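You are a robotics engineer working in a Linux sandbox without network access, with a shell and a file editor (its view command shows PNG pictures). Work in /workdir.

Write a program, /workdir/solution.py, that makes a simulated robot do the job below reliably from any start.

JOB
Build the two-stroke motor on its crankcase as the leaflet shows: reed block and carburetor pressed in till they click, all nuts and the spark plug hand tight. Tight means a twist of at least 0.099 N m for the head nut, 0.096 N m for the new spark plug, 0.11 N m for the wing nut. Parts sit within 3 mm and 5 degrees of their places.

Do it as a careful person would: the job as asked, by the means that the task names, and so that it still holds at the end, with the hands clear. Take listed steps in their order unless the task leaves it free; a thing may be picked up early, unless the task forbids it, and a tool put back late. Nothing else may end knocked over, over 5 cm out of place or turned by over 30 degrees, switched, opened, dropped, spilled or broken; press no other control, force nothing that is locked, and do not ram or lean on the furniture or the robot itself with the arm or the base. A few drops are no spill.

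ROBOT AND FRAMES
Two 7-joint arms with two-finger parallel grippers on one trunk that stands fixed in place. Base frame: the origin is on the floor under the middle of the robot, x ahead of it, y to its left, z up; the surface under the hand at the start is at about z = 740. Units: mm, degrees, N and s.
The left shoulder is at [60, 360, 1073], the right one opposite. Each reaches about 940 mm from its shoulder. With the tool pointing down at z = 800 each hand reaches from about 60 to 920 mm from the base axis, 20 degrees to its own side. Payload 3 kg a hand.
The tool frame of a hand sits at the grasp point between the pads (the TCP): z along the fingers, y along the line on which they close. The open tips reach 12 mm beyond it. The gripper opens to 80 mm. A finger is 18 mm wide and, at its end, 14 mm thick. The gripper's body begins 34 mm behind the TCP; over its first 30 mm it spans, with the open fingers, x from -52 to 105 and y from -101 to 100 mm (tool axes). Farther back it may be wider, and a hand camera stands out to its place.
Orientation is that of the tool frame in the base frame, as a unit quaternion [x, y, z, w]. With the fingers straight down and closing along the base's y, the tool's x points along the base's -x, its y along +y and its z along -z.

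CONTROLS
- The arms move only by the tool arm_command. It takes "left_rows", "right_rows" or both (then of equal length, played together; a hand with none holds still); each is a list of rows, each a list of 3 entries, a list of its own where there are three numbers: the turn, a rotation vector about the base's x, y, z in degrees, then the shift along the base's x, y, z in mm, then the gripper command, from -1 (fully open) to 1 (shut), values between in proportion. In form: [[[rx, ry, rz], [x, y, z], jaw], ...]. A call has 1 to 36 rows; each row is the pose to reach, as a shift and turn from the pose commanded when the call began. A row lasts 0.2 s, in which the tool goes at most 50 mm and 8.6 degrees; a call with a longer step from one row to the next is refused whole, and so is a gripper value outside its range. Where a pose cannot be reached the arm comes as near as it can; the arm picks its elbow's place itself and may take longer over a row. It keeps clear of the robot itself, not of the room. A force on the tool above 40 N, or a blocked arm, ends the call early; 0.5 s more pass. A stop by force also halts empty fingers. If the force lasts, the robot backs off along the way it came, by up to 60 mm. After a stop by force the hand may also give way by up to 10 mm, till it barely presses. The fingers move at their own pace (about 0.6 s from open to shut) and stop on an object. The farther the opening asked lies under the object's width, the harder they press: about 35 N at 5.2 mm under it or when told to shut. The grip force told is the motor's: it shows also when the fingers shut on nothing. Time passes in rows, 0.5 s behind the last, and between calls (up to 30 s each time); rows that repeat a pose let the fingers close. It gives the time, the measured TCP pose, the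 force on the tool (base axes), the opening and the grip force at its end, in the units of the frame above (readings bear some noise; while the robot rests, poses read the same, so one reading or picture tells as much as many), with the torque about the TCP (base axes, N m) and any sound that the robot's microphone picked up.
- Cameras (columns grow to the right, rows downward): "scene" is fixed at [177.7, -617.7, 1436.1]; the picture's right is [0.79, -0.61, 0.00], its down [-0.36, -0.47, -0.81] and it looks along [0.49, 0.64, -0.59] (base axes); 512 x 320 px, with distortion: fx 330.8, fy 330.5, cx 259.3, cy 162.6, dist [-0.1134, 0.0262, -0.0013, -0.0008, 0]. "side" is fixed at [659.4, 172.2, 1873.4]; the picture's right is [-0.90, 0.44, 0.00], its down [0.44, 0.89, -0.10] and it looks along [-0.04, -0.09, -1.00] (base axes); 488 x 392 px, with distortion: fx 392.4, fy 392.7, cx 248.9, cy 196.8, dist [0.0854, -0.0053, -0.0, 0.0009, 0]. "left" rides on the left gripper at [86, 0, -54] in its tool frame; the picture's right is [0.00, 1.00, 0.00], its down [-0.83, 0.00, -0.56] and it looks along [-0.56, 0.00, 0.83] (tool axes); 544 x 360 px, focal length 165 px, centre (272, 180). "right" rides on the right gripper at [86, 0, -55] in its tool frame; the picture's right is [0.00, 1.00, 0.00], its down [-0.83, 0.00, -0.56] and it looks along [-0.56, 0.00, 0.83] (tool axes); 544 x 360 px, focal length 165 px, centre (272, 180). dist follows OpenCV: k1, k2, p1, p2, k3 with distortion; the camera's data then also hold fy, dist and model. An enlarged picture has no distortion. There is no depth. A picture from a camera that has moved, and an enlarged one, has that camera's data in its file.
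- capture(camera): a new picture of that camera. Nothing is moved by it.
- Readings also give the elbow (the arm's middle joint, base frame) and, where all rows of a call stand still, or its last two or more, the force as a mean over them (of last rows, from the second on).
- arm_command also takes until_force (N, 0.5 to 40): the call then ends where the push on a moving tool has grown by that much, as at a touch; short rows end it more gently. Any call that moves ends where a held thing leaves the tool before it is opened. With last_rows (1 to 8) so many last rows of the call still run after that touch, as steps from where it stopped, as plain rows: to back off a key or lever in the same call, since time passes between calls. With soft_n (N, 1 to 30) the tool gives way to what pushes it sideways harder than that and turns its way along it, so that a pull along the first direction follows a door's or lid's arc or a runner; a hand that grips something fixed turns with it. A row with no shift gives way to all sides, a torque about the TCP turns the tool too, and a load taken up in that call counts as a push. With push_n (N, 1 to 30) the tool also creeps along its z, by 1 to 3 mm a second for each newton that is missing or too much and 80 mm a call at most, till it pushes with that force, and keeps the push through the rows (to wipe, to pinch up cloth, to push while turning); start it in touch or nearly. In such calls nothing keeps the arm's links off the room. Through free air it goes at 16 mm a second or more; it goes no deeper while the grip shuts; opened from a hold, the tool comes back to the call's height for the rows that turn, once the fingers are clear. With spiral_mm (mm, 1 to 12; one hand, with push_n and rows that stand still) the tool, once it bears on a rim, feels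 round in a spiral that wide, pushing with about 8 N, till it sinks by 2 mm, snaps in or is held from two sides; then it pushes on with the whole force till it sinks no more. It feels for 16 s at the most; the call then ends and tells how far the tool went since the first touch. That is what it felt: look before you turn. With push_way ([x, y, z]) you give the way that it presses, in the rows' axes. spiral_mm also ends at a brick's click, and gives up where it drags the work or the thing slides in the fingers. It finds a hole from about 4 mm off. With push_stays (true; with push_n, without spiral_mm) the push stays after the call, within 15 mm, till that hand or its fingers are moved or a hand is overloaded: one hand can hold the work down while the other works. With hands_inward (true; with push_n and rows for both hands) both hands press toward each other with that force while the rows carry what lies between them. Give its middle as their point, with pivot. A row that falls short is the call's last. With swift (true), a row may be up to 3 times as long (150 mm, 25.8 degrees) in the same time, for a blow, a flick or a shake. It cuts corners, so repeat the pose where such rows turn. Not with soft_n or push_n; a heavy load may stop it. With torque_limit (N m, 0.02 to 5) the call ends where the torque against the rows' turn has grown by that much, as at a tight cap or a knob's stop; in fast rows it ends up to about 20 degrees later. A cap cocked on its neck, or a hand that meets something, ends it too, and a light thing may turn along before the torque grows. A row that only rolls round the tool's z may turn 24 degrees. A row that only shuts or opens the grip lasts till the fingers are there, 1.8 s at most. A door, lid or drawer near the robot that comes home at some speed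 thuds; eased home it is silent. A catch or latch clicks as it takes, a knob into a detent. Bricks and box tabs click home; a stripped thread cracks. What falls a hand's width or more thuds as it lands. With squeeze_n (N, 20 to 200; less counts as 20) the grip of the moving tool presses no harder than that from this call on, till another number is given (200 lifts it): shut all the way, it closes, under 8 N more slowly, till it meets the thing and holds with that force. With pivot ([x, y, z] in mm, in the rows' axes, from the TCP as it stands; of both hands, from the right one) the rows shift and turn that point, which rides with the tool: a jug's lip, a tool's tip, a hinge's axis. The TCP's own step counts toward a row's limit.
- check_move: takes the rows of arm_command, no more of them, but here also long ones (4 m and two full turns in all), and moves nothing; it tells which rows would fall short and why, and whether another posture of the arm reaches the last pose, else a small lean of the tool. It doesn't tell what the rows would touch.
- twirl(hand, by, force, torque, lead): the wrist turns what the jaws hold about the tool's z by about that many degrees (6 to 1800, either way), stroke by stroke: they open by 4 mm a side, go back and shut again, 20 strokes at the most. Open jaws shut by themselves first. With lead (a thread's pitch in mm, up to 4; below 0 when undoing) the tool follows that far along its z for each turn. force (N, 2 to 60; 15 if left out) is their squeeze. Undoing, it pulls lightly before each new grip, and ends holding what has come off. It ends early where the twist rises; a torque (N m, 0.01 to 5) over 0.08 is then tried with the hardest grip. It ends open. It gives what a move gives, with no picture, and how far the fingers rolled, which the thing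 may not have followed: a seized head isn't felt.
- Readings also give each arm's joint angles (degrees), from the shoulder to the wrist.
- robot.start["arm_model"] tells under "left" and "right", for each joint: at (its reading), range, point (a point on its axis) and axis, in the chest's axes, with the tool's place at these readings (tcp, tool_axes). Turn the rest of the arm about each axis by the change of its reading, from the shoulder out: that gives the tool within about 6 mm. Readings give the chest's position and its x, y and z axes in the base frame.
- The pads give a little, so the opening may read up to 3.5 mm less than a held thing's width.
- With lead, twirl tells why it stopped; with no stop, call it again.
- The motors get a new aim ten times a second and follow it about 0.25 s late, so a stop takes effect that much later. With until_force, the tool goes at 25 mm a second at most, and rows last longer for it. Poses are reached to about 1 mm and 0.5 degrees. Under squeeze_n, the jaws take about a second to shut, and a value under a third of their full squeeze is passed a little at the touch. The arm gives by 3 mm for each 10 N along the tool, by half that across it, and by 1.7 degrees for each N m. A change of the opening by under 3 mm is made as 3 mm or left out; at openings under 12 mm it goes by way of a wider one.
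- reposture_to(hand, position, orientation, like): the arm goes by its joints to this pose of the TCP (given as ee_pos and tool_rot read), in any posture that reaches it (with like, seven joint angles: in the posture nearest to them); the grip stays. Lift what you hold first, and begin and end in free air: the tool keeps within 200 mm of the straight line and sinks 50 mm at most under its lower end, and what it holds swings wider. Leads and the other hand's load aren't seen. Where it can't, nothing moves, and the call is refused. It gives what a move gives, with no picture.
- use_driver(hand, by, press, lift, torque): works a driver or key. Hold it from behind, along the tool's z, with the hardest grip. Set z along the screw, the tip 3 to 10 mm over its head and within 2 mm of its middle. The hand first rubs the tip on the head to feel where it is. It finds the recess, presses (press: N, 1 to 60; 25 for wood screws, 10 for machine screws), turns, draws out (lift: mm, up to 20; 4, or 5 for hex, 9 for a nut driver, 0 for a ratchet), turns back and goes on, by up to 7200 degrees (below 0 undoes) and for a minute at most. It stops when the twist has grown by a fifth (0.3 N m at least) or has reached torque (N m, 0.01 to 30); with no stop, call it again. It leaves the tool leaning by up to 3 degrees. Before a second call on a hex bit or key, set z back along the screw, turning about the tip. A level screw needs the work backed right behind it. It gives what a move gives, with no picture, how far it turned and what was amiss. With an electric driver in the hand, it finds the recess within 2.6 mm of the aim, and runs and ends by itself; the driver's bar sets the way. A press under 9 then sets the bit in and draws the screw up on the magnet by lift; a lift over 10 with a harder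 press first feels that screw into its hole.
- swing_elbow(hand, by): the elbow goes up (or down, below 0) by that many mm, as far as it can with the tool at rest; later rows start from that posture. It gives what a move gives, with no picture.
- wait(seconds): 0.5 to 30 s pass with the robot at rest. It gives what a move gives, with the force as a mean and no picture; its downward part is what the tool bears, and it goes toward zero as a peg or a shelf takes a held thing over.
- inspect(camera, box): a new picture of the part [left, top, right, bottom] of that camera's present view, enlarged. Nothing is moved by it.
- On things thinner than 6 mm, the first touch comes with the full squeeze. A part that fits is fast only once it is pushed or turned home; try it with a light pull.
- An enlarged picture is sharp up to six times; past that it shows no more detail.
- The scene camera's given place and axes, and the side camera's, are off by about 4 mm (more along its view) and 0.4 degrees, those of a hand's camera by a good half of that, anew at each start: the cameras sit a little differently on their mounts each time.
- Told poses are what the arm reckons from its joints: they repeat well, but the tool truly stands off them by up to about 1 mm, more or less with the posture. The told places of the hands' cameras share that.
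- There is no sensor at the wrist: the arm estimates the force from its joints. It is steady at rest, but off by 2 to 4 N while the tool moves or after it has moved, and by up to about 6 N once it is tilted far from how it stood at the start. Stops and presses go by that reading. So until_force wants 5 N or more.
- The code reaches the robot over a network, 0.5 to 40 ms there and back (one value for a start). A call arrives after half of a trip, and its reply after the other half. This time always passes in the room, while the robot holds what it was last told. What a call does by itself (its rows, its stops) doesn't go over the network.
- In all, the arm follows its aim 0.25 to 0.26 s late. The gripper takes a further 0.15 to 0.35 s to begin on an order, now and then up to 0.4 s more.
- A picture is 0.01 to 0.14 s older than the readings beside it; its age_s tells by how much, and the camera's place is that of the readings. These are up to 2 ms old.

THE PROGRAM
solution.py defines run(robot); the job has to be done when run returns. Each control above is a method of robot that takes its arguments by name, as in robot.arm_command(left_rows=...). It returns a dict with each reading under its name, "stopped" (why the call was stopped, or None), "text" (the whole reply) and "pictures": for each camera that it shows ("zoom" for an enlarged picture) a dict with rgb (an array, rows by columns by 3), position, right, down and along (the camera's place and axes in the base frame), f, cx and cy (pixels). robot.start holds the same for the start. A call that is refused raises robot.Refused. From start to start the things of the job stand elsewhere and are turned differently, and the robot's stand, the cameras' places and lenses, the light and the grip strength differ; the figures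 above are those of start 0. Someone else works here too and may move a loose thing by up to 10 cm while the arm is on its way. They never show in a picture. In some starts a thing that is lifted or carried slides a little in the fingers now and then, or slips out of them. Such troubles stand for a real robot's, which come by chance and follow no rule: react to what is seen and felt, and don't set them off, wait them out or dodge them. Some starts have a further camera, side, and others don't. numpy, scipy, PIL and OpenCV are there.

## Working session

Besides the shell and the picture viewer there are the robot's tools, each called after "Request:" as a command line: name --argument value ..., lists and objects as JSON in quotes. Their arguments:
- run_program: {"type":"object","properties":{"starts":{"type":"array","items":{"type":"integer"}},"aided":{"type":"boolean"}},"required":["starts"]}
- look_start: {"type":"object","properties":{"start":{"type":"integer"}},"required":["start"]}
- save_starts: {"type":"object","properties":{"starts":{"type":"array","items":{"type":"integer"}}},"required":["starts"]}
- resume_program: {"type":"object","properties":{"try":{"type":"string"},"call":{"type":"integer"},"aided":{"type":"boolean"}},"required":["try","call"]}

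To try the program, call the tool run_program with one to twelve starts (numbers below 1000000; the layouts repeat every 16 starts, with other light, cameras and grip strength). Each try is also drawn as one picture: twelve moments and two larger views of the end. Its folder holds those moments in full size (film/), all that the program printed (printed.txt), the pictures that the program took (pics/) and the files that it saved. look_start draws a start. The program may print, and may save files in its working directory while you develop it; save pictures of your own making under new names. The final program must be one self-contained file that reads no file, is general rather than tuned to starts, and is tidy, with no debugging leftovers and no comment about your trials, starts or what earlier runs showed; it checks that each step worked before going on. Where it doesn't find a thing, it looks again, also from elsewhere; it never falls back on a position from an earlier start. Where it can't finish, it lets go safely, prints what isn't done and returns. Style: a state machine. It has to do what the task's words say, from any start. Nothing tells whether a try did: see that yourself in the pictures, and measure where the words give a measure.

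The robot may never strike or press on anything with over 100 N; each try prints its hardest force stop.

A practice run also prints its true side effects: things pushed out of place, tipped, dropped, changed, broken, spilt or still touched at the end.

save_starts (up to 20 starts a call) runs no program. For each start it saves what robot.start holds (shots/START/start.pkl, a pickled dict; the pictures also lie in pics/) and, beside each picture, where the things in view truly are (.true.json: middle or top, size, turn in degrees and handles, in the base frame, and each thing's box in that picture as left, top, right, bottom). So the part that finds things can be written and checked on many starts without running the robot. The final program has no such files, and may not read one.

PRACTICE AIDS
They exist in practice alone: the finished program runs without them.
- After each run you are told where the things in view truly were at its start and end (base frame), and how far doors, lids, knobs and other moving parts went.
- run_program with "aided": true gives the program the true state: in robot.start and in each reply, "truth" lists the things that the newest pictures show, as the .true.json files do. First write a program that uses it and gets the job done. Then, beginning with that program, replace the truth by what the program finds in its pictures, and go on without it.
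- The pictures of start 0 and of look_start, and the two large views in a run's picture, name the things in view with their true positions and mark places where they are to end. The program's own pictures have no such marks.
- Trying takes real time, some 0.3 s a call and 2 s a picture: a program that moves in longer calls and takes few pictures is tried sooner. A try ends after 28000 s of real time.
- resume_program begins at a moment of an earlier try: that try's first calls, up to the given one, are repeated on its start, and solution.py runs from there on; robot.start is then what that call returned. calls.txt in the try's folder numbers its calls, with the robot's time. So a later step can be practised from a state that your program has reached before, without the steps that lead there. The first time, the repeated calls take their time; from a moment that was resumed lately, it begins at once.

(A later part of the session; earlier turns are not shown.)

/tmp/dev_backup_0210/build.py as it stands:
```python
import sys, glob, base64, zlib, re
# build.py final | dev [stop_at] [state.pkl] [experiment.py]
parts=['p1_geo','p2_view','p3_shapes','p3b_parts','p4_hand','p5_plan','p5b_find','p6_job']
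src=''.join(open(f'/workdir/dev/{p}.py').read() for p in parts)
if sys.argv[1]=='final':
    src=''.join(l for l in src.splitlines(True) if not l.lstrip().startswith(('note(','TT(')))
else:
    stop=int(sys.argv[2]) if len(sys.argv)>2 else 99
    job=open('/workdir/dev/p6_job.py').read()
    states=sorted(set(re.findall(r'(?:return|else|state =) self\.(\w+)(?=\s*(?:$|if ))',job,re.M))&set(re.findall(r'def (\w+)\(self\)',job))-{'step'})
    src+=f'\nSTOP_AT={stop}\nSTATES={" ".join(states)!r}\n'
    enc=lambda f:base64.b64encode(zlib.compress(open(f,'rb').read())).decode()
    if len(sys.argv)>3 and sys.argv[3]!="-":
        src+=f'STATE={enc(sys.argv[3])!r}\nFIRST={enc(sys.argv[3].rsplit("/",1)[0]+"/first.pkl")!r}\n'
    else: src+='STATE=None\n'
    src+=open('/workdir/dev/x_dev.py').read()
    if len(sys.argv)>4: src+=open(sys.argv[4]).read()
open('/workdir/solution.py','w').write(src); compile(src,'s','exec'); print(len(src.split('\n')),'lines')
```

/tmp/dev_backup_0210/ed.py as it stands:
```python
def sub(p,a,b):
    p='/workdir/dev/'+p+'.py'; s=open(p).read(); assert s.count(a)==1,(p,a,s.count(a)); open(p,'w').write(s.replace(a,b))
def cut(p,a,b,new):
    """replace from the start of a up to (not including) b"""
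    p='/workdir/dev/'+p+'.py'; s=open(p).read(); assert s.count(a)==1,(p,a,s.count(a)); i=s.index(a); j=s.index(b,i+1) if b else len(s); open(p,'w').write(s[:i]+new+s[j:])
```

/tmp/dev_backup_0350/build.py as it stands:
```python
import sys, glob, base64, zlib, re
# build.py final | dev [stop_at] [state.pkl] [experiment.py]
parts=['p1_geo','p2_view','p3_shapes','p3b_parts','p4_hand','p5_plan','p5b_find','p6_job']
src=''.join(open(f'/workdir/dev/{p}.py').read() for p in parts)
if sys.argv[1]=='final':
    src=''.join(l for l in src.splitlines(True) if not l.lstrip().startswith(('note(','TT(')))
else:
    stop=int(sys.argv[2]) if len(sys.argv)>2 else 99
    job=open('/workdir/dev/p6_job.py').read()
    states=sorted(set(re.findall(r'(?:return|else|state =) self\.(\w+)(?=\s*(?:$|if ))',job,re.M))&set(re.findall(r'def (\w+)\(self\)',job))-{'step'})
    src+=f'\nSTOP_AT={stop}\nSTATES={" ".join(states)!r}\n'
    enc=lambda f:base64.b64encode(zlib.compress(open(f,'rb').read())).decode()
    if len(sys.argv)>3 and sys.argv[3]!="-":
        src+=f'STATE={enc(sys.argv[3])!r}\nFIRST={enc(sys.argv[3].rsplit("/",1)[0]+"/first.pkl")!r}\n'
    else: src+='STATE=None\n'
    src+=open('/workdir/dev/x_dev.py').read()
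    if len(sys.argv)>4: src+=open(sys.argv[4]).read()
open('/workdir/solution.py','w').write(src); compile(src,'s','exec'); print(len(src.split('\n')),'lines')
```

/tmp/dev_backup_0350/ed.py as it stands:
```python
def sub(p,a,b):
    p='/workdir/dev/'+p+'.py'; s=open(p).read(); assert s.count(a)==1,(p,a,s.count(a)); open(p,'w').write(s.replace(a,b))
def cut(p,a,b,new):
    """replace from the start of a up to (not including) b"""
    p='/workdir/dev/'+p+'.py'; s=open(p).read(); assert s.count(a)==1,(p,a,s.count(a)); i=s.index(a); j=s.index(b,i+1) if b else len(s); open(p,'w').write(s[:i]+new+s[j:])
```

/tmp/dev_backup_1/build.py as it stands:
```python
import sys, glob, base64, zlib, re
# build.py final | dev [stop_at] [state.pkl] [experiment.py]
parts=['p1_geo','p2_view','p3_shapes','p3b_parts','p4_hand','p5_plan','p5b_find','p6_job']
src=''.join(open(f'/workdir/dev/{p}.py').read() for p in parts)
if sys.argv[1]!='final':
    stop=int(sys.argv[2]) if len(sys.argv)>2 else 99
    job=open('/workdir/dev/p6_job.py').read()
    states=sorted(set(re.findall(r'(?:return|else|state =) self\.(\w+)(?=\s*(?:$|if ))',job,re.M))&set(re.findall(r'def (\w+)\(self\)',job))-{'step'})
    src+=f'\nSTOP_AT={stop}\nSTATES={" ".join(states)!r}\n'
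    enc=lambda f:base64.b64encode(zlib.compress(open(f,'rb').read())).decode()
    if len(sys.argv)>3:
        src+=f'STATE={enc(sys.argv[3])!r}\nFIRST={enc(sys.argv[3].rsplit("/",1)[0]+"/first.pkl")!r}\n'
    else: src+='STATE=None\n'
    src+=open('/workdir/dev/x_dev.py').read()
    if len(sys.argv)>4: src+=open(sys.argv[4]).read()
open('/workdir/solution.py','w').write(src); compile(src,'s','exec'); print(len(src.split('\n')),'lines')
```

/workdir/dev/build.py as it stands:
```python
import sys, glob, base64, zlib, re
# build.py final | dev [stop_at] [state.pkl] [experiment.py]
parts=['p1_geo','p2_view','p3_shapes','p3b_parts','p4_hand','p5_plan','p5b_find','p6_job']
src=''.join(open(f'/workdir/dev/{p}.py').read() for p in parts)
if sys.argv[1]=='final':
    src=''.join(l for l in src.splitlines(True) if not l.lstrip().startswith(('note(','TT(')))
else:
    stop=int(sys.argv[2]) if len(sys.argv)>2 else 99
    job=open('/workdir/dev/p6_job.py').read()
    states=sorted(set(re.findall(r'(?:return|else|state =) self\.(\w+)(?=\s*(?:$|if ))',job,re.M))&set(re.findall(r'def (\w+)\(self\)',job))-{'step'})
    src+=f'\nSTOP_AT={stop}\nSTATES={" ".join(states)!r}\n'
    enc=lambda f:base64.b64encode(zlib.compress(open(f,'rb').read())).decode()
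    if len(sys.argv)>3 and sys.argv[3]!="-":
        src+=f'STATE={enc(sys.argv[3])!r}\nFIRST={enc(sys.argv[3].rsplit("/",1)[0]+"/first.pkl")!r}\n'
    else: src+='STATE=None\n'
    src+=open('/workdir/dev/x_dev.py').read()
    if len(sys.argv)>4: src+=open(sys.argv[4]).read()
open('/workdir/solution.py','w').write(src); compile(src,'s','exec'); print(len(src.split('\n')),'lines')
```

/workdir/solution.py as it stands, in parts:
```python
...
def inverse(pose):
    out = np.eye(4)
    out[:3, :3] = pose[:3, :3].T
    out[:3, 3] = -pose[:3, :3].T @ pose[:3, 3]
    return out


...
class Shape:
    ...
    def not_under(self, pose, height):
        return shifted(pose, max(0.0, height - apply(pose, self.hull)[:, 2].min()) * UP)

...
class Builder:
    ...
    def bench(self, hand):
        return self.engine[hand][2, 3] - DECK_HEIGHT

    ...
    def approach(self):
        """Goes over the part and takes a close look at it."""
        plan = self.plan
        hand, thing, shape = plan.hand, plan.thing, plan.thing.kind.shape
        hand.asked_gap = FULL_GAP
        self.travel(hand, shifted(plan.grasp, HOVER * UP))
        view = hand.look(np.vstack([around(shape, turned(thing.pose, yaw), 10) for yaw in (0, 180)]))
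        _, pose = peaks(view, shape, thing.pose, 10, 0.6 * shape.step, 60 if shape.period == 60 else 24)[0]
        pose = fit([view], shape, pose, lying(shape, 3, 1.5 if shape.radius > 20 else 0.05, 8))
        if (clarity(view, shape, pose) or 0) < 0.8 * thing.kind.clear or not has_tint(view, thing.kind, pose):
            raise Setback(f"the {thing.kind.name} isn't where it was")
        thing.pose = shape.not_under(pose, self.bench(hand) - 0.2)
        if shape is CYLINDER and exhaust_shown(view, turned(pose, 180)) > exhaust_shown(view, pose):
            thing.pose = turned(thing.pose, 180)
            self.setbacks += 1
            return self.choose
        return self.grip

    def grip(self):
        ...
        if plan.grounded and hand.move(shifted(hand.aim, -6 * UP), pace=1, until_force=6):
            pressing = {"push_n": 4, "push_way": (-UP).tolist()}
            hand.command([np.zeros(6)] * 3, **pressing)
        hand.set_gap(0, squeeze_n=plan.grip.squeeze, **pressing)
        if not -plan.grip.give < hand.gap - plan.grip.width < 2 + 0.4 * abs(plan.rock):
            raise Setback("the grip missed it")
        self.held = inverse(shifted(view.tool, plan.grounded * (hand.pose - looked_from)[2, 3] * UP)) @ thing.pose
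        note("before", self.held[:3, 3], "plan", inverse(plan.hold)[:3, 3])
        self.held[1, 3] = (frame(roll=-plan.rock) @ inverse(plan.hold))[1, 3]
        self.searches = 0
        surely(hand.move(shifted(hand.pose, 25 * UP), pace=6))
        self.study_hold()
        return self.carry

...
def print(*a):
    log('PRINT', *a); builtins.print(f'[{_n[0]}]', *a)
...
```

```bash
cd /workdir; cat > /tmp/e5.py <<'E'
exec(open('/workdir/dev/ed.py').read())
J='p6_job'
sub(J,'''@ inverse(plan.hold))[1, 3]
        self.searches = 0
''','''@ inverse(plan.hold))[1, 3]
''')
sub(J,'''        thing.pose = shape.not_under(pose, self.bench(hand) - 0.2)
''','''        thing.pose, self.searches = shape.not_under(pose, self.bench(hand) - 0.2), 0
''')
E
python /tmp/e5.py; python dev/build.py final; python - <<'E'
import ast,re,collections,builtins
s=open('/workdir/solution.py').read(); t=ast.parse(s)
words=collections.Counter(re.findall(r'[A-Za-z_]\w*',s))
defs={n.name for n in ast.walk(t) if isinstance(n,(ast.FunctionDef,ast.ClassDef))}|{n.id for n in ast.walk(t) if isinstance(n,ast.Name) and isinstance(n.ctx,ast.Store)}|{n.attr for n in ast.walk(t) if isinstance(n,ast.Attribute) and isinstance(n.ctx,ast.Store)}|{a.arg for n in ast.walk(t) if isinstance(n,ast.arguments) for a in n.args+[n.vararg,n.kwarg] if a}|{(a.asname or a.name) for n in ast.walk(t) if isinstance(n,(ast.Import,ast.ImportFrom)) for a in n.names}|{n.name for n in ast.walk(t) if isinstance(n,ast.ExceptHandler) and n.name}
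print('once',[d for d in defs if words[d]==1]); print('undefined',{n.id for n in ast.walk(t) if isinstance(n,ast.Name)}-defs-set(dir(builtins)))
attrs={n.attr for n in ast.walk(t) if isinstance(n,ast.Attribute) and isinstance(n.value,ast.Name) and n.value.id in('self','hand','plan','thing')}; print('attrs',attrs-defs)
print(max(map(len,s.split('\n'))), re.findall(r'.*(?:note\(|open\(|pickle|truth).*',s))
E
head -22 solution.py; sed -n '/def stroke_from/,/# The states: troubles/p' solution.py; sed -n '/    def search/,/def tip_over/p' solution.py; cp solution.py /tmp/final_v1.py
```

```text
2007 lines
once []
undefined set()
attrs set()
147 []
import contextlib
import copy
import functools
import itertools
import math
import re
from dataclasses import dataclass, field, replace

import cv2
import numpy as np
from scipy.spatial.transform import Rotation

UP = np.array([0.0, 0.0, 1.0])


# ---------------------------------------------------------------- frames

def frame(shift=(0, 0, 0), yaw=0.0, pitch=0.0, roll=0.0):
    """A 4 x 4 pose from a place and turns (degrees) about z, then the new y, then the new x."""
    pose = np.eye(4)
    pose[:3, :3] = Rotation.from_euler("ZYX", [yaw, pitch, roll], degrees=True).as_matrix()
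    pose[:3, 3] = shift
    def stroke_from(self, height, yaw, least):
        """The tool's pose over the stud, at this yaw or its opposite, from which it can turn at least so far
        clockwise, and how far it can."""
        hand = self.plan.hand
        last = turned(hand.leaning(self.seat(hand)[:3, 3] + height * UP, 0, sum(hand.roll_range) / 2), -100)
        turn = (yaw - yaw_of(last) - least) % 180 + least
        return turned(last, turn), turn

    def straddle(self, start):
        """Lowers the fork of the fingers over the wings; where it lands on them instead, it goes up again."""
        hand = self.plan.hand
        hand.settle(shifted(start, 11 * UP), 0.6)
        blocked = hand.move(start, pace=3, until_force=6) and (hand.pose - start)[2, 3] > 1.5
        if blocked:
            hand.move(shifted(start, 11 * UP), pace=6)
        return not blocked

    def run_down(self):
        """Runs the wing nut nearly down in the loose fork of the fingers: a firm grip would lever the carburetor out."""
        hand, nut = self.plan.hand, self.plan.thing
        self.thread_left = max(self.thread_left, (nut.pose - self.seat(hand))[2, 3] - 2, 0)
        self.travel(hand, self.stroke_from(self.thread_left + 22 + TIP, yaw_of(nut.pose) + 90, 0)[0])
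        hand.set_gap(FORK_GAP, squeeze_n=200)
        nut.pose = self.wing_nut(self.thread_left)
        while self.thread_left > FORK_STOP + 0.05:
            start, room = self.stroke_from(self.thread_left + 11 + TIP, yaw_of(nut.pose), FORK_PLAY + 10)
            turn = min(room - FORK_PLAY, 360 * (self.thread_left - FORK_STOP) / WING_PITCH)
            if not self.straddle(start):
                return self.run_down
            hand.move(turned(start, -turn - FORK_PLAY))
            hand.move(shifted(hand.aim, 12 * UP), pace=6)
            before, nut.pose = nut.pose, self.wing_nut(self.thread_left - WING_PITCH * turn / 360, FORK_PLAY)
            lag = (turn - yaw_of(before) + yaw_of(nut.pose) + 20) % 180 - 20
            self.thread_left -= WING_PITCH * (turn - lag) / 360
            if lag > 15:
                break
        return self.tighten

    def tighten(self):
        """One short stroke with the fork well centred. The nut is tight once it stands or forces the fork apart."""
        hand, nut = self.plan.hand, self.plan.thing
        height, open_fits = max(0.0, self.thread_left), max(0, self.open_fits())
        start, _ = self.stroke_from(height + 11 + TIP, yaw_of(nut.pose), FORK_PLAY + WING_STROKE + 10)
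        if not self.straddle(start):
            return self.run_down
        hand.settle(start, 0.3)
        stop = hand.roll_by(FORK_PLAY + WING_STROKE, 2.5, torque_limit=WING_TWIST)
        loaded, forced_apart = hand.squeeze > FORK_LOAD, "torque" in str(stop) and hand.gap > FORK_GAP + 0.5
        hand.roll_by(4 - FORK_PLAY, 7)
        hand.move(shifted(hand.aim, 12 * UP), pace=6)
        before, nut.pose = nut.pose, self.wing_nut(height, 0)
        turn = wrapped(yaw_of(before) - yaw_of(nut.pose), 180)
        self.thread_left -= WING_PITCH * turn / 360
        self.tight = loaded and (forced_apart or turn < 4)
        return self.release if self.tight or self.open_fits() > open_fits else self.tighten

    # The states: troubles and the end
    def search(self):
        """Looks round the place where a part was lost, each time from elsewhere, and then closely at what it finds."""
        part = self.missing()[0]
        missed, origin = self.lost[part]
        for roll in SEARCH_ROLLS:
            if self.searches == len(SEARCHES):
                print(f"The {part.name} isn't anywhere in sight.")
                return self.give_up
            share, aside, half = SEARCHES[self.searches]
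            place = missed + share * (origin - missed) + (0, aside, 0)
            place[1] = np.clip(place[1], -520, 520)
            hand = self.nearer_hand(place)
            over = place + (*SURVEY_SHIFTS[self.searches % len(SURVEY_SHIFTS)], 260)
            self.searches += 1
            finds = self.strays(hand, part, [hand.leaning(over, 0, roll)], place, half)
            for find in sort_out(finds, [part] * 3):
                middle = find.pose[:3, 3]
                hand = self.nearer_hand(middle)
                poses = [hand.leaning(middle + 110 * UP, 0, roll) for roll in sorted(SEARCH_ROLLS)]
                close = self.strays(hand, part, poses, middle, find.kind.shape.radius + 12)
                if close and close[0][0] > close[0][1].kind.clear:
                    self.loose.append(replace(close[0][1], seen_closely=True))
                    return self.choose
        raise Setback(f"the {part.name} isn't in sight")

    def tip_over(self):
```

```bash
cd /workdir; ls; wc -l solution.py; head -40 solution.py; cmp solution.py /tmp/final_v1.py && echo same; cat dev/build.py
```

```text
__pycache__
dev
pics
runs
shots
solution.py
start0
2006 solution.py
import contextlib
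import copy
import functools
import itertools
import math
import re
from dataclasses import dataclass, field, replace

import cv2
import numpy as np
from scipy.spatial.transform import Rotation

UP = np.array([0.0, 0.0, 1.0])


# ---------------------------------------------------------------- frames

def frame(shift=(0, 0, 0), yaw=0.0, pitch=0.0, roll=0.0):
    """A 4 x 4 pose from a place and turns (degrees) about z, then the new y, then the new x."""
    pose = np.eye(4)
    pose[:3, :3] = Rotation.from_euler("ZYX", [yaw, pitch, roll], degrees=True).as_matrix()
    pose[:3, 3] = shift
    return pose


def inverse(pose):
    out = np.eye(4)
    out[:3, :3] = pose[:3, :3].T
    out[:3, 3] = -pose[:3, :3].T @ pose[:3, 3]
    return out


def apply(pose, points):
    return np.asarray(points, float) @ pose[:3, :3].T + pose[:3, 3]


def shifted(pose, by):
    out = pose.copy()
    out[:3, 3] += by
    return out
same
import sys, glob, base64, zlib, re
# build.py final | dev [stop_at] [state.pkl] [experiment.py]
parts=['p1_geo','p2_view','p3_shapes','p3b_parts','p4_hand','p5_plan','p5b_find','p6_job']
src=''.join(open(f'/workdir/dev/{p}.py').read() for p in parts)
if sys.argv[1]=='final':
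    src=''.join(l for l in src.splitlines(True) if not l.lstrip().startswith(('note(','TT(')))
else:
    stop=int(sys.argv[2]) if len(sys.argv)>2 else 99
    job=open('/workdir/dev/p6_job.py').read()
    states=sorted(set(re.findall(r'(?:return|else|state =) self\.(\w+)(?=\s*(?:$|if ))',job,re.M))&set(re.findall(r'def (\w+)\(self\)',job))-{'step'})
    src+=f'\nSTOP_AT={stop}\nSTATES={" ".join(states)!r}\n'
    enc=lambda f:base64.b64encode(zlib.compress(open(f,'rb').read())).decode()
    if len(sys.argv)>3 and sys.argv[3]!="-":
        src+=f'STATE={enc(sys.argv[3])!r}\nFIRST={enc(sys.argv[3].rsplit("/",1)[0]+"/first.pkl")!r}\n'
    else: src+='STATE=None\n'
    src+=open('/workdir/dev/x_dev.py').read()
    if len(sys.argv)>4: src+=open(sys.argv[4]).read()
open('/workdir/solution.py','w').write(src); compile(src,'s','exec'); print(len(src.split('\n')),'lines')
```

```bash
cd /workdir; cat dev/p6_job.py
```

```text
# ---------------------------------------------------------------- the job

HOVER, CRUISE = 75.0, 260.0
WORK_AREA = ((560, -360), (920, 360))
CALIBRATION_POSES = ((0, 0), (0, 75), (30, 0), (0, -75), (0, -150), (35, -160))
SURVEY_SHIFTS = ((0, 0), (-60, 110), (70, -90), (60, 130), (-80, -100))
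SEARCH_ROLLS = (0, -130, 80)
ENGINE_BOX = [(x, y, z) for x, z in ((-50, 0), (135, 0), (-32, 95), (32, 95)) for y in (-38, 38)]
MAX_SETBACKS, MAX_STAGES, MAX_PRESSES = 8, 90, 3
FAR_OUT, DRAG = 780.0, 80.0
SEATED, THREAD_LEAD = 2.6, 4.5
WING_TRAVEL, WING_PITCH, WING_STROKE = 5.0, 0.8, 32.0
FORK_GAP, FORK_PLAY, FORK_STOP, FORK_LOAD = 9.0, 18.0, 0.2, 14.0

# Where to look for a lost part: how far back along the way that it came, how far to the left of that, and how widely.
SEARCHES = ((0.15, 0, 120), (0.6, 0, 200), (0, 0, 120), (1, 0, 200), (0, 0, 240), (0, -280, 240), (0, 280, 240),
            (0.5, 0, 240), (0, -450, 200), (0, 450, 200))

# The twists that are felt for. A nut's includes its rubbing on what lies under it, so it is well over the one asked.
TWIST, HEAD_NUT_TWIST, WING_TWIST = 0.16, 0.32, 0.46

# Tightening the wing nut drags the carburetor round a little, so it goes in turned the other way by this much.
CARB_LEAD = 2.5

# Where fingertips can press the push fits home once a part is on: their gap, and the height over the part's seat.
PRESS_POINTS = {REED_BLOCK: (16, 21), CARB: (12, 42), WING: (38, 0)}


class Setback(Exception):
    """A stage didn't work out, but may on another go."""


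def around(shape, pose, border):
    points = apply(pose, shape.edges[:, :3])
    return np.vstack([points + border * way for way in np.vstack([np.eye(3), -np.eye(3)])[[0, 1, 3, 4]]])


def surely(stop):
    if stop:
        raise Setback(stop)


class Builder:
    """The state machine: each state is a method that does one stage and returns the state that follows."""

    def __init__(self, robot):
        self.sounds = []
        self.hands = [Hand(robot, side, self.sounds) for side in ("left", "right")]
        self.engine, self.fixtures, self.lost = {}, {}, {}
        self.loose, self.fitted, self.failed_plans, self.false_finds = [], [], [], []
        self.plan = self.held = None
        self.thread_left, self.tight = WING_TRAVEL, False
        self.stages = self.setbacks = self.surveys = self.searches = self.presses = 0

    def run(self):
        state = self.find_crankcase
        while state is not None:
            self.stages += 1
            try:
                state = state()
            except Setback as why:
                print(f"{self.step[0].name}: {why}")
                self.setbacks += 1
                state = self.give_up if self.setbacks > MAX_SETBACKS else self.recover
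            if self.stages == MAX_STAGES:
                state = self.give_up

    # What is known

    @property
    def step(self):
        return STEPS[min(len(self.fitted), len(STEPS) - 1)]

    @property
    def wanted(self):
        return [kind for kind, _ in STEPS[len(self.fitted):]]

    def bench(self, hand):
        return self.engine[hand][2, 3] - DECK_HEIGHT

    def motor_solids(self, hand):
        return [solid.placed(self.engine[hand]) for solid in self.motor().solids]

    def motor(self):
        """The crankcase and what is on it as one shape."""
        edges = [moved_edges(thing.kind.shape.edges, thing.pose) for thing in self.fitted if thing.kind.finish != "screw"]
        return Shape([CRANKCASE.edges, *edges],
                     CRANKCASE.solids + [solid for thing in self.fitted for solid in thing.solids], 360, 2.0, 0.1)

    def terrain(self, hand, things, without=None):
        """The bench with the motor, the fixtures and the given things on it."""
        solids = self.motor_solids(hand) + [solid for thing in things for solid in thing.solids]
        solids += [solid for shape, pose in self.fixtures.items() if shape is not without for solid in shape.placed(pose)]
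        return Terrain(solids, min(map(self.bench, self.hands)) - 0.5)

    def others(self, thing):
        return [other for other in self.loose if other is not thing]

    def lose(self, thing, place):
        """Forgets the thing, but for where it was missed and where it came from."""
        self.loose = self.others(thing)
        self.lost[thing.kind.part] = np.array([[*end[:2], self.bench(self.hands[0])] for end in (place, thing.pose[:3, 3])])

    def missing(self):
        """The parts that have been lost and not seen since."""
        return [part for part in self.lost if room_for(part, self.loose, self.wanted)]

    def seat(self, hand):
        """Where the present step's part belongs."""
        return self.engine[hand] @ frame(self.step[1])

    def open_fits(self):
        """How many of the push fits up to the present step haven't clicked home, or have popped out again."""
        due = sum(kind.finish == "press" for kind, _ in STEPS[:len(self.fitted) + 1])
        return due - self.sounds.count("snap") + self.sounds.count("pop")

    def holding(self):
        return self.held is not None and self.plan.hand.gap > self.plan.grip.width - self.plan.grip.give

    def check_hold(self):
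        if not self.holding():
            raise Setback("it slipped out")

    def height(self):
        """How far the held part is above its seat."""
        hand = self.plan.hand
        return (hand.pose @ self.held @ inverse(self.plan.righting) - self.seat(hand))[2, 3]

    def target(self, height):
        """The tool's pose that holds the part so high over where it is to go."""
        plan = self.plan
        seat = self.seat(plan.hand) if plan.spot is None else plan.spot
        wanted = shifted(seat @ frame(yaw=plan.yaw) @ plan.righting, height * UP)
        if plan.thing.kind.shape.period <= 60:
            wanted = frame(wanted[:3, 3], yaw_of(wanted @ plan.hold @ self.held))
        return wanted @ inverse(self.held)

    # Getting about

    def travel(self, hand, goal):
        """Takes the other hand out of the way, and this one to the goal."""
        for other in self.hands:
            if other is not hand and norm((other.pose - other.rest)[:3, 3]) > 20:
                self.retire(other)
        if hand.askew:
            self.retire(hand)
        self.cross(hand, goal)

    def retire(self, hand):
        """Takes the hand to its rest, and there puts the arm back in its usual posture if it has drifted from it."""
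        try:
            self.cross(hand, hand.rest)
        finally:
            if hand.askew and hand.pose[2, 3] > self.bench(hand) + CRUISE:
                hand.straighten()

    def cross(self, hand, goal):
        """Goes up, across and down to the goal, or as near above it as is safe."""
        laden = self.held is not None and hand is self.plan.hand
        terrain, start = self.terrain(hand, self.others(self.plan.thing if laden else None)), hand.pose

        def room(pose):
            below = terrain.headroom(apply(pose @ self.held, self.plan.thing.kind.shape.hull))[-1] if laden else math.inf
            return min(below, headroom(hand, pose, FULL_GAP, terrain)[-1])

        def lifted(pose, height):
            return hand.within_reach(shifted(pose, max(0.0, height - pose[2, 3]) * UP), 5)

        for _ in range(3):
            goal = lifted(goal, goal[2, 3] + 3 - room(hand.within_reach(goal, 5)))
        height = max(goal[2, 3], min(start[2, 3], terrain.bench + CRUISE))
        for _ in range(4):
            lack = 15 - min(map(room, hand.route(lifted(start, height), lifted(goal, height), 40)))
            if lack < 1:
                break
            height += lack
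        surely(hand.move(lifted(start, height), lifted(goal, height), goal))

    def nearer_hand(self, place):
        return min(self.hands, key=lambda hand: norm(place - hand.shoulder))

    def easiest(self, ways, gap):
        """Of these hands and poses, the least awkward."""
        terrain = self.terrain(self.hands[0], self.loose)
        return min(ways, key=lambda way: strain(way[0], shifted(way[1], 6 * UP), gap, terrain)[0])

    def upright_at(self, place, gap):
        """The hand, and its upright pose, that get best to this place in the crankcase's frame."""
        return self.easiest([(hand, frame(apply(self.engine[hand], place), yaw, 180))
                             for hand in self.hands for yaw in ALL_ROUND], gap)

    # Looking

    def register(self, hand):
        """Brings the hand's idea of the crankcase's place up to date."""
        top = self.seat(hand)[:3, 3] + (self.step[0].entry - 12) * UP
        view = hand.look(top + square(45, 45))
        if self.held is not None:
            view.blockers += self.plan.thing.kind.shape.placed(view.tool @ self.held, 1.5)
        spread = np.array([0.1, 0.1, 0.05, 0.01, 0.01, 0.05])
        self.engine[hand] = fit([view], self.motor(), self.engine[hand], spread, (4, 3, 2, 1.5))

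    def study_hold(self):
        """Looks where the part now lies in the fingers."""
        self.check_hold()
        plan = self.plan
        if plan.grip.blind:
            return
        shape = plan.grip.held_shape or plan.thing.kind.shape
        view = plan.hand.look(around(shape, plan.hand.pose @ self.held, 5))
        step, small = 0.5 * shape.step, shape.radius < 10
        turn = min(6.0, math.degrees(2.5 * step / shape.radius))
        poses = [view.tool @ frame(pitch=turn * pitch, roll=turn * roll) @ self.held
                 for pitch in (0, -1, 1, -2, 2, -3, 3) for roll in (0, -1, 1)]
        shifts = grid(step, (0, 0) if small else (-4, 4), (-2.5, 2.5), (-3, 12))
        spread = np.array([0.1 if small else 1.0, 1, 3, 2, 2, 1.5 if shape.period else 0.01])
        pose, clear = track(view, shape, poses, shifts, step, spread, view.tool)
        held = inverse(view.tool) @ pose
        note("held", held[:3, 3], "slid", (held - self.held)[:3, 3], turn_between(self.held, held), clear)
        if clear > 0.25:
            self.held = held

    def seen_on_guide(self, low, high):
        """The pose in which the present part is seen between these heights over its seat; None if it isn't."""
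        hand, kind = self.plan.hand, self.step[0]
        seat = self.seat(hand) @ frame(yaw=self.plan.yaw)
        view = hand.look(np.vstack([around(kind.shape, shifted(seat, height * UP), 8) for height in (max(low, 0), high - 8)]))
        view.blockers += self.motor_solids(hand)
        turning = kind.finish in ("screw", "spin")
        poses = [turned(seat, yaw) for yaw in (yaw_steps(kind.shape, 0.8) if turning else [0])]
        found, clear = track(view, kind.shape, poses, grid(0.7, (0, 0), (0, 0), (low, high)), 0.7,
                             np.array([0.1, 0.1, high, 0.5, 0.5, 90 if turning else 1]), np.eye(4))
        note("verify", (inverse(seat) @ found)[:3, 3], turn_between(seat, found), clear)
        there = clear > 0.75 * kind.clear and (found - seat)[2, 3] > -SEATED and has_tint(view, kind, found)
        return found if there else None

    def wing_nut(self, height, play=None):
        """The wing nut's pose on its stud. Given the play, its wings stand about that far from the fingers' slot.
        A picture tells the stud's place well only across the line of sight, so only that is taken over."""
        hand = self.plan.hand
        pose = frame(self.seat(hand)[:3, 3] + height * UP, yaw_of(hand.pose) + (play or 0))
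        view = hand.look(around(WING_NUT, pose, 5))
        _, pose = peaks(view, WING_NUT, pose, 1, 0.5, 180 if play is None else 50)[0]
        pose = fit([view], WING_NUT, pose, np.array([0.5, 0.5, 0.3, 0.01, 0.01, 10]), (4, 3, 2))
        note("wing nut", (pose - self.seat(hand))[:3, 3], yaw_of(pose), clarity(view, WING_NUT, pose))
        if (clarity(view, WING_NUT, pose) or 0) < 0.2:
            raise Setback("it isn't seen on its stud")
        across = view.tool[:3, 1]
        self.engine[hand] = shifted(self.engine[hand], 0.6 * (across @ (pose - self.seat(hand))[:3, 3]) * across * (1, 1, 0))
        return pose

    # The states: getting to know the bench

    def find_crankcase(self):
        """Looks for the crankcase in the first pictures or, after a setback, from elsewhere."""
        views = [hand.first_view for hand in self.hands]
        if self.setbacks:
            back, aside = SURVEY_SHIFTS[self.setbacks % len(SURVEY_SHIFTS)]
            for hand in self.hands:
                hand.move(frame((520 + back, hand.sign * (260 + aside), 1130), pitch=187))
            corners = [(x, y, BENCH_HEIGHT) for x, y in itertools.product(*zip(*WORK_AREA))]
            views = [hand.look(corners, 2) for hand in self.hands]
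        clear, pose = best_sighting(views, CRANKCASE, WORK_AREA, BENCH_HEIGHT + DECK_HEIGHT, 120)
        if clear < 0.3:
            raise Setback("the crankcase isn't in sight")
        self.engine = {hand: pose for hand in self.hands}
        behind = (pose[:2, 3] + (80, -120), pose[:2, 3] + (320, 360))
        self.fixtures[LEAFLET] = best_sighting(views, LEAFLET, behind, BENCH_HEIGHT, 50)[1]
        return self.calibrate_cameras

    def calibrate_cameras(self):
        for hand in self.hands:
            poses, views = [], []
            hand.correction, hand.offset, hand.calibrated = np.eye(4), np.zeros(3), False
            for lean, roll in CALIBRATION_POSES:
                pose = hand.leaning(apply(self.engine[hand], (30, 0, 30)), lean, roll) @ frame((0, 0, -125))
                self.travel(hand, hand.within_reach(pose, 15))
                poses.append(hand.pose)
                views.append(hand.look(apply(self.engine[hand], ENGINE_BOX)))
            hand.settle_mount(poses, views)
            correction, pose = calibrate(views, CRANKCASE, self.engine[hand])
            if np.median([clarity(view, CRANKCASE, pose) or 0 for view in views]) < 0.35:
                raise Setback("the crankcase isn't where it seemed to be")
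            hand.correction, self.engine[hand], hand.calibrated = correction, pose, True
        return self.survey

    def survey(self):
        """Looks over both halves of the bench for the parts that are still to go on, each time from elsewhere."""
        back, aside = SURVEY_SHIFTS[self.surveys % len(SURVEY_SHIFTS)]
        sights = []
        for hand in self.hands[::-1]:
            hand.asked_gap = FULL_GAP
            middle = self.engine[hand][:3, 3] + (5 + 0.7 * back, hand.sign * (250 + 0.7 * aside), -DECK_HEIGHT)
            pose = frame(pitch=187)
            self.travel(hand, shifted(pose, middle + (-90, hand.sign * 0.3 * aside, 380) - (pose @ hand.mount)[:3, 3]))
            view = hand.look(middle + [(x, y, 0) for x in (-235, 210) for y in (-235, 235)], 4)
            sights.append((view, (middle[:2] - 240, middle[:2] + 240), middle[2]))
        for shape in (BOARD, RACK):
            clear, pose = max((seen for view, area, bench in sights for seen in sightings(view, shape, area, bench, 3)),
                              key=lambda seen: seen[0])
            if clear > 0.5 and norm((pose - self.fixtures.get(shape, pose))[:2, 3]) < 110:
< truncated lines 304-466 >
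...es over the part and takes a close look at it."""
        plan = self.plan
        hand, thing, shape = plan.hand, plan.thing, plan.thing.kind.shape
        hand.asked_gap = FULL_GAP
        self.travel(hand, shifted(plan.grasp, HOVER * UP))
        view = hand.look(np.vstack([around(shape, turned(thing.pose, yaw), 10) for yaw in (0, 180)]))
        _, pose = peaks(view, shape, thing.pose, 10, 0.6 * shape.step, 60 if shape.period == 60 else 24)[0]
        pose = fit([view], shape, pose, lying(shape, 3, 1.5 if shape.radius > 20 else 0.05, 8))
        if (clarity(view, shape, pose) or 0) < 0.8 * thing.kind.clear or not has_tint(view, thing.kind, pose):
            raise Setback(f"the {thing.kind.name} isn't where it was")
        thing.pose, self.searches = shape.not_under(pose, self.bench(hand) - 0.2), 0
        if shape is CYLINDER and exhaust_shown(view, turned(pose, 180)) > exhaust_shown(view, pose):
            thing.pose = turned(thing.pose, 180)
            self.setbacks += 1
            return self.choose
        return self.grip

    def grip(self):
        plan = self.plan
        hand, thing, shape = plan.hand, plan.thing, plan.thing.kind.shape
        hand.set_gap(plan.grip.open_gap)
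        surely(hand.move(shifted(plan.grasp, 35 * thing.pose[:3, 2]), pace=20))
        stop = hand.move(shifted(plan.grasp, 2.5 * plan.grounded * UP), pace=4, until_force=10)
        if (hand.pose - plan.grasp)[2, 3] > 3 + 2.5 * plan.grounded:
            surely(stop)
        for tries_left in (1, 0):
            view = hand.look(around(shape, thing.pose, 4))
            if not plan.grip.blind:
                pose, clear = track(view, shape, [thing.pose], square(0.4 * shape.step, 3), 0.4 * shape.step,
                                    lying(shape, 3, 2, 3), np.eye(4))
                if clear < 0.25:
                    raise Setback("it isn't between the fingers")
                thing.pose = pose
            off = (plan.grasp - view.tool)[:3, 3] * (1, 1, 0)
            if norm(off) < 0.9 or not tries_left:
                break
            hand.move(shifted(hand.aim, off), until_force=8)
        looked_from, pressing = hand.pose, {}
        if plan.grounded and hand.move(shifted(hand.aim, -6 * UP), pace=1, until_force=6):
            pressing = {"push_n": 4, "push_way": (-UP).tolist()}
            hand.command([np.zeros(6)] * 3, **pressing)
        hand.set_gap(0, squeeze_n=plan.grip.squeeze, **pressing)
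        if not -plan.grip.give < hand.gap - plan.grip.width < 2 + 0.4 * abs(plan.rock):
            raise Setback("the grip missed it")
        self.held = inverse(shifted(view.tool, plan.grounded * (hand.pose - looked_from)[2, 3] * UP)) @ thing.pose
        note("before", self.held[:3, 3], "plan", inverse(plan.hold)[:3, 3])
        self.held[1, 3] = (frame(roll=-plan.rock) @ inverse(plan.hold))[1, 3]
        surely(hand.move(shifted(hand.pose, 25 * UP), pace=6))
        self.study_hold()
        return self.carry

    def carry(self):
        plan = self.plan
        self.travel(plan.hand, self.target(35 + plan.thing.kind.entry * (plan.spot is None)))
        self.study_hold()
        return self.insert if plan.spot is None else self.set_down

    def set_down(self):
        plan = self.plan
        hand, thing = plan.hand, plan.thing
        surely(hand.move(self.target(24), pace=12))
        hand.move(self.target(-3), pace=1.5, until_force=6)
        self.check_hold()
        pose = hand.pose @ self.held @ inverse(plan.righting)
        thing.kind, thing.pose = plan.becomes, frame((*pose[:2, 3], plan.spot[2, 3]), yaw_of(pose))
        self.let_go(40)
        return self.choose

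    def let_go(self, rise):
        hand = self.plan.hand
        hand.set_gap(self.plan.grip.open_gap)
        self.held = None
        surely(hand.move(shifted(hand.pose, rise * UP), pace=10))

    # The states: fitting it

    def insert(self):
        """Threads the part onto its studs or into its hole, and lowers it as far as the hand may go."""
        plan = self.plan
        hand, kind = plan.hand, self.step[0]
        self.register(hand)
        surely(hand.move(self.target(kind.entry + 8), pace=12))
        self.study_hold()
        surely(hand.move(self.target(kind.entry + 3), pace=3))
        room = headroom(hand, self.target(0), plan.grip.open_gap, self.terrain(hand, self.others(plan.thing)))[0]
        sunk = (inverse(plan.hold) - self.held)[2, 3] if kind.release[0] else 0.0
        plan.release = max(kind.release[0] + sunk, 1 - room, 0)
        bottom = plan.release or -2.0
        stop = hand.move(self.target(bottom if kind.finish == "screw" else max(kind.entry - 6, bottom)), pace=0.8, until_force=6)
        self.check_hold()
        note("first down to", self.height(), stop is not None)
        if stop and self.height() > kind.entry - 1.8:
            hand.command([np.zeros(6)] * 2, push_n=9, spiral_mm=4, push_way=(-UP).tolist())
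            self.check_hold()
            note("spiral to", self.height(), (hand.pose - self.target(0))[:2, 3])
            if self.height() > kind.entry - 1.8 and not hand.move(shifted(hand.aim, 8 * UP), pace=1, until_force=9):
                raise Setback("it doesn't find its way in")
        if kind.finish == "screw":
            return self.screw if kind is not SPARK_PLUG else self.release
        if self.height() > bottom + 1:
            hand.move(shifted(hand.aim, (bottom - self.height()) * UP), pace=2, until_force=10)
            self.check_hold()
        note("down to", self.height(), "of", plan.release)
        if kind.finish == "press":
            hand.push_down(25)
        elif self.height() > plan.release + 2.5:
            raise Setback("it sticks on the way down")
        return self.release

    def release(self):
        self.let_go(35 + max(0.0, self.step[0].entry - self.plan.release))
        return self.verify

    def verify(self):
        """Looks whether the part is on its seat, and what it still needs."""
        plan = self.plan
        hand, kind = plan.hand, self.step[0]
        hand.set_gap(FULL_GAP)
        pose = self.seen_on_guide(-4, kind.entry + 3 if kind.finish != "drop" else 8)
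        for roll in (-120, 20):
            if pose is None:
                self.travel(hand, hand.leaning(self.seat(hand)[:3, 3] + (kind.entry + 60) * UP, 0, roll))
                pose = self.seen_on_guide(-4, kind.entry + 3)
        if pose is None:
            self.lose(plan.thing, self.seat(hand)[:3, 3])
            self.plan = None
            raise Setback("it isn't on the motor")
        plan.thing.kind, plan.thing.pose = kind, pose
        seated = (pose - self.seat(hand))[2, 3] < SEATED
        unclicked = self.open_fits() > 0 or kind.finish == "press" and not seated
        if kind in PRESS_POINTS and unclicked and self.presses < MAX_PRESSES:
            return self.press_home
        self.presses = 0
        if kind.finish == "screw" and not (self.tight and seated):
            return self.regrip
        if kind.finish == "spin" and not self.tight:
            return self.run_down
        if not seated:
            self.plan = None
            raise Setback("it isn't down on its seat")
        self.engine[hand] = shifted(self.engine[hand], 0.4 * (pose - self.seat(hand))[2, 3] * UP)
        self.loose.remove(plan.thing)
        self.fitted.append(Thing(kind, frame(self.step[1], plan.yaw)))
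        self.stages, self.setbacks, self.failed_plans, self.false_finds = 0, 0, [], []
        return self.choose

    def regrip(self):
        """Sets the open fingers upright round the hexagon of a part that stands in or on its thread."""
        plan, kind = self.plan, self.step[0]
        height = (plan.thing.pose - self.seat(plan.hand))[2, 3]
        tip, gap = (14, 28) if kind is SPARK_PLUG else (2, 25)
        plan.hand, goal = self.upright_at(self.step[1] + (height + tip + TIP) * UP, gap)
        hand = plan.hand
        self.travel(hand, shifted(goal, 55 * UP))
        hand.set_gap(gap)
        self.register(hand)
        goal[:2, 3] = self.seat(hand)[:2, 3]
        surely(hand.move(goal, pace=4, until_force=8))
        if self.tight:
            hand.twirl(-360, lead=-1.0)
        return self.screw

    def screw(self):
        """Turns the part in. A single stop at the twist may be a chance snag; two in a row are the seat."""
        hand, stops = self.plan.hand, 0
        self.held, self.tight = None, False
        for _ in range(7):
            stop = hand.twirl(1800, torque=TWIST, lead=1.0)
            if "torque" not in str(stop):
                surely(stop)
            stops = stops + 1 if stop else 0
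            if stops == 2:
                break
        else:
            raise Setback("it doesn't come tight")
        for _ in range(2 * (self.step[0] is HEAD_NUT)):
            hand.twirl(45, 40, torque=HEAD_NUT_TWIST, lead=1.0)
        self.tight = True
        return self.release

    def press_home(self):
        """Presses on the topmost part with the fingertips, so that the push fits under it click."""
        gap, height = PRESS_POINTS[self.step[0]]
        hand, top = self.upright_at(self.step[1] + (height + TIP) * UP, gap)
        self.plan.hand = hand
        self.travel(hand, shifted(top, 55 * UP))
        hand.set_gap(gap)
        hand.move(shifted(top, 4 * UP), pace=5, until_force=8)
        hand.push_down(25 + 3 * self.presses)
        self.presses += 1
        hand.move(shifted(top, 12 * UP), pace=3)
        hand.move(shifted(top, 55 * UP))
        return self.verify

    def stroke_from(self, height, yaw, least):
        """The tool's pose over the stud, at this yaw or its opposite, from which it can turn at least so far
        clockwise, and how far it can."""
        hand = self.plan.hand
        last = turned(hand.leaning(self.seat(hand)[:3, 3] + height * UP, 0, sum(hand.roll_range) / 2), -100)
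        turn = (yaw - yaw_of(last) - least) % 180 + least
        return turned(last, turn), turn

    def straddle(self, start):
        """Lowers the fork of the fingers over the wings; where it lands on them instead, it goes up again."""
        hand = self.plan.hand
        hand.settle(shifted(start, 11 * UP), 0.6)
        blocked = hand.move(start, pace=3, until_force=6) and (hand.pose - start)[2, 3] > 1.5
        if blocked:
            hand.move(shifted(start, 11 * UP), pace=6)
        return not blocked

    def run_down(self):
        """Runs the wing nut nearly down in the loose fork of the fingers: a firm grip would lever the carburetor out."""
        hand, nut = self.plan.hand, self.plan.thing
        self.thread_left = max(self.thread_left, (nut.pose - self.seat(hand))[2, 3] - 2, 0)
        self.travel(hand, self.stroke_from(self.thread_left + 22 + TIP, yaw_of(nut.pose) + 90, 0)[0])
        hand.set_gap(FORK_GAP, squeeze_n=200)
        nut.pose = self.wing_nut(self.thread_left)
        while self.thread_left > FORK_STOP + 0.05:
            start, room = self.stroke_from(self.thread_left + 11 + TIP, yaw_of(nut.pose), FORK_PLAY + 10)
            turn = min(room - FORK_PLAY, 360 * (self.thread_left - FORK_STOP) / WING_PITCH)
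            if not self.straddle(start):
                return self.run_down
            hand.move(turned(start, -turn - FORK_PLAY))
            hand.move(shifted(hand.aim, 12 * UP), pace=6)
            before, nut.pose = nut.pose, self.wing_nut(self.thread_left - WING_PITCH * turn / 360, FORK_PLAY)
            lag = (turn - yaw_of(before) + yaw_of(nut.pose) + 20) % 180 - 20
            note("turned by", turn - lag, "lag", lag)
            self.thread_left -= WING_PITCH * (turn - lag) / 360
            if lag > 15:
                break
        return self.tighten

    def tighten(self):
        """One short stroke with the fork well centred. The nut is tight once it stands or forces the fork apart."""
        hand, nut = self.plan.hand, self.plan.thing
        height, open_fits = max(0.0, self.thread_left), max(0, self.open_fits())
        start, _ = self.stroke_from(height + 11 + TIP, yaw_of(nut.pose), FORK_PLAY + WING_STROKE + 10)
        if not self.straddle(start):
            return self.run_down
        hand.settle(start, 0.3)
        stop = hand.roll_by(FORK_PLAY + WING_STROKE, 2.5, torque_limit=WING_TWIST)
        loaded, forced_apart = hand.squeeze > FORK_LOAD, "torque" in str(stop) and hand.gap > FORK_GAP + 0.5
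        note("stroke", "rolled", wrapped(yaw_of(start) - yaw_of(hand.pose)), "ff", hand.squeeze, "gap", hand.gap, bool(stop))
        hand.roll_by(4 - FORK_PLAY, 7)
        hand.move(shifted(hand.aim, 12 * UP), pace=6)
        before, nut.pose = nut.pose, self.wing_nut(height, 0)
        turn = wrapped(yaw_of(before) - yaw_of(nut.pose), 180)
        self.thread_left -= WING_PITCH * turn / 360
        self.tight = loaded and (forced_apart or turn < 4)
        note("FORK turned", turn, "total", (WING_TRAVEL - self.thread_left) * 450, self.tight, self.sounds)
        return self.release if self.tight or self.open_fits() > open_fits else self.tighten

    # The states: troubles and the end

    def recover(self):
        """Backs away after a setback. A part that is still held gets another go, or is put back."""
        plan = self.plan
        if plan is None:
            return self.survey if all(hand.calibrated for hand in self.hands) else self.find_crankcase
        hand = plan.hand
        if self.holding():
            if self.setbacks % 3 == 0:
                plan.put_back()
            return self.carry
        lost, self.held = self.held is not None, None
        if not lost:
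            self.failed_plans.append(plan)
            hand.set_gap(max(hand.gap, plan.grip.open_gap))
        over_seat = plan.spot is None and norm((hand.pose - self.seat(hand))[:2, 3]) < 45
        hand.move(hand.within_reach(shifted(hand.pose, 50 * UP), 4), pace=15)
        if over_seat:
            return self.verify
        astray = lost or plan.thing.kind.part in self.lost
        self.lose(plan.thing, (hand.pose if lost else plan.thing.pose)[:3, 3])
        self.plan = None
        return self.choose if astray else self.survey

    def give_up(self):
        if self.holding():
            hand = self.plan.hand
            self.plan.put_back()
            with contextlib.suppress(Setback):
                self.cross(hand, self.target(30))
            hand.move(shifted(hand.pose, -250 * UP), pace=4, until_force=8)
            with contextlib.suppress(Setback):
                self.let_go(50)
        print("Not done:", ", ".join(kind.name for kind in self.wanted))
        return self.finish

    def finish(self):
        self.held = None
        for hand in self.hands if self.engine else ():
            with contextlib.suppress(Setback):
                self.cross(hand, hand.rest)
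        if len(self.fitted) == len(STEPS):
            print("The motor is built." if self.open_fits() <= 0 else "Not done: a push fit hasn't clicked home.")
        return None


def run(robot):
    Builder(robot).run()
```

```bash
cd /workdir; python - <<'E'
p='/workdir/dev/p1_geo.py'
s=open(p).read()
doc='''"""Builds the two-stroke motor on its crankcase.

The parts are found by matching the edges of their shapes in the hand cameras' pictures. A state machine (Builder)
then takes them one by one, in the leaflet's order: it grips, threads on, presses or screws each, and looks whether
it is home before it goes on. Lengths are in mm, angles in degrees, forces in N and twists in N m.
"""
'''
if not s.startswith('"""'):
    open(p,'w').write(doc+s)
E
python dev/build.py final; head -12 solution.py; cp solution.py /tmp/final_v2.py
```

```text
2013 lines
"""Builds the two-stroke motor on its crankcase.

The parts are found by matching the edges of their shapes in the hand cameras' pictures. A state machine (Builder)
then takes them one by one, in the leaflet's order: it grips, threads on, presses or screws each, and looks whether
it is home before it goes on. Lengths are in mm, angles in degrees, forces in N and twists in N m.
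"""
import contextlib
import copy
import functools
import itertools
import math
import re
```

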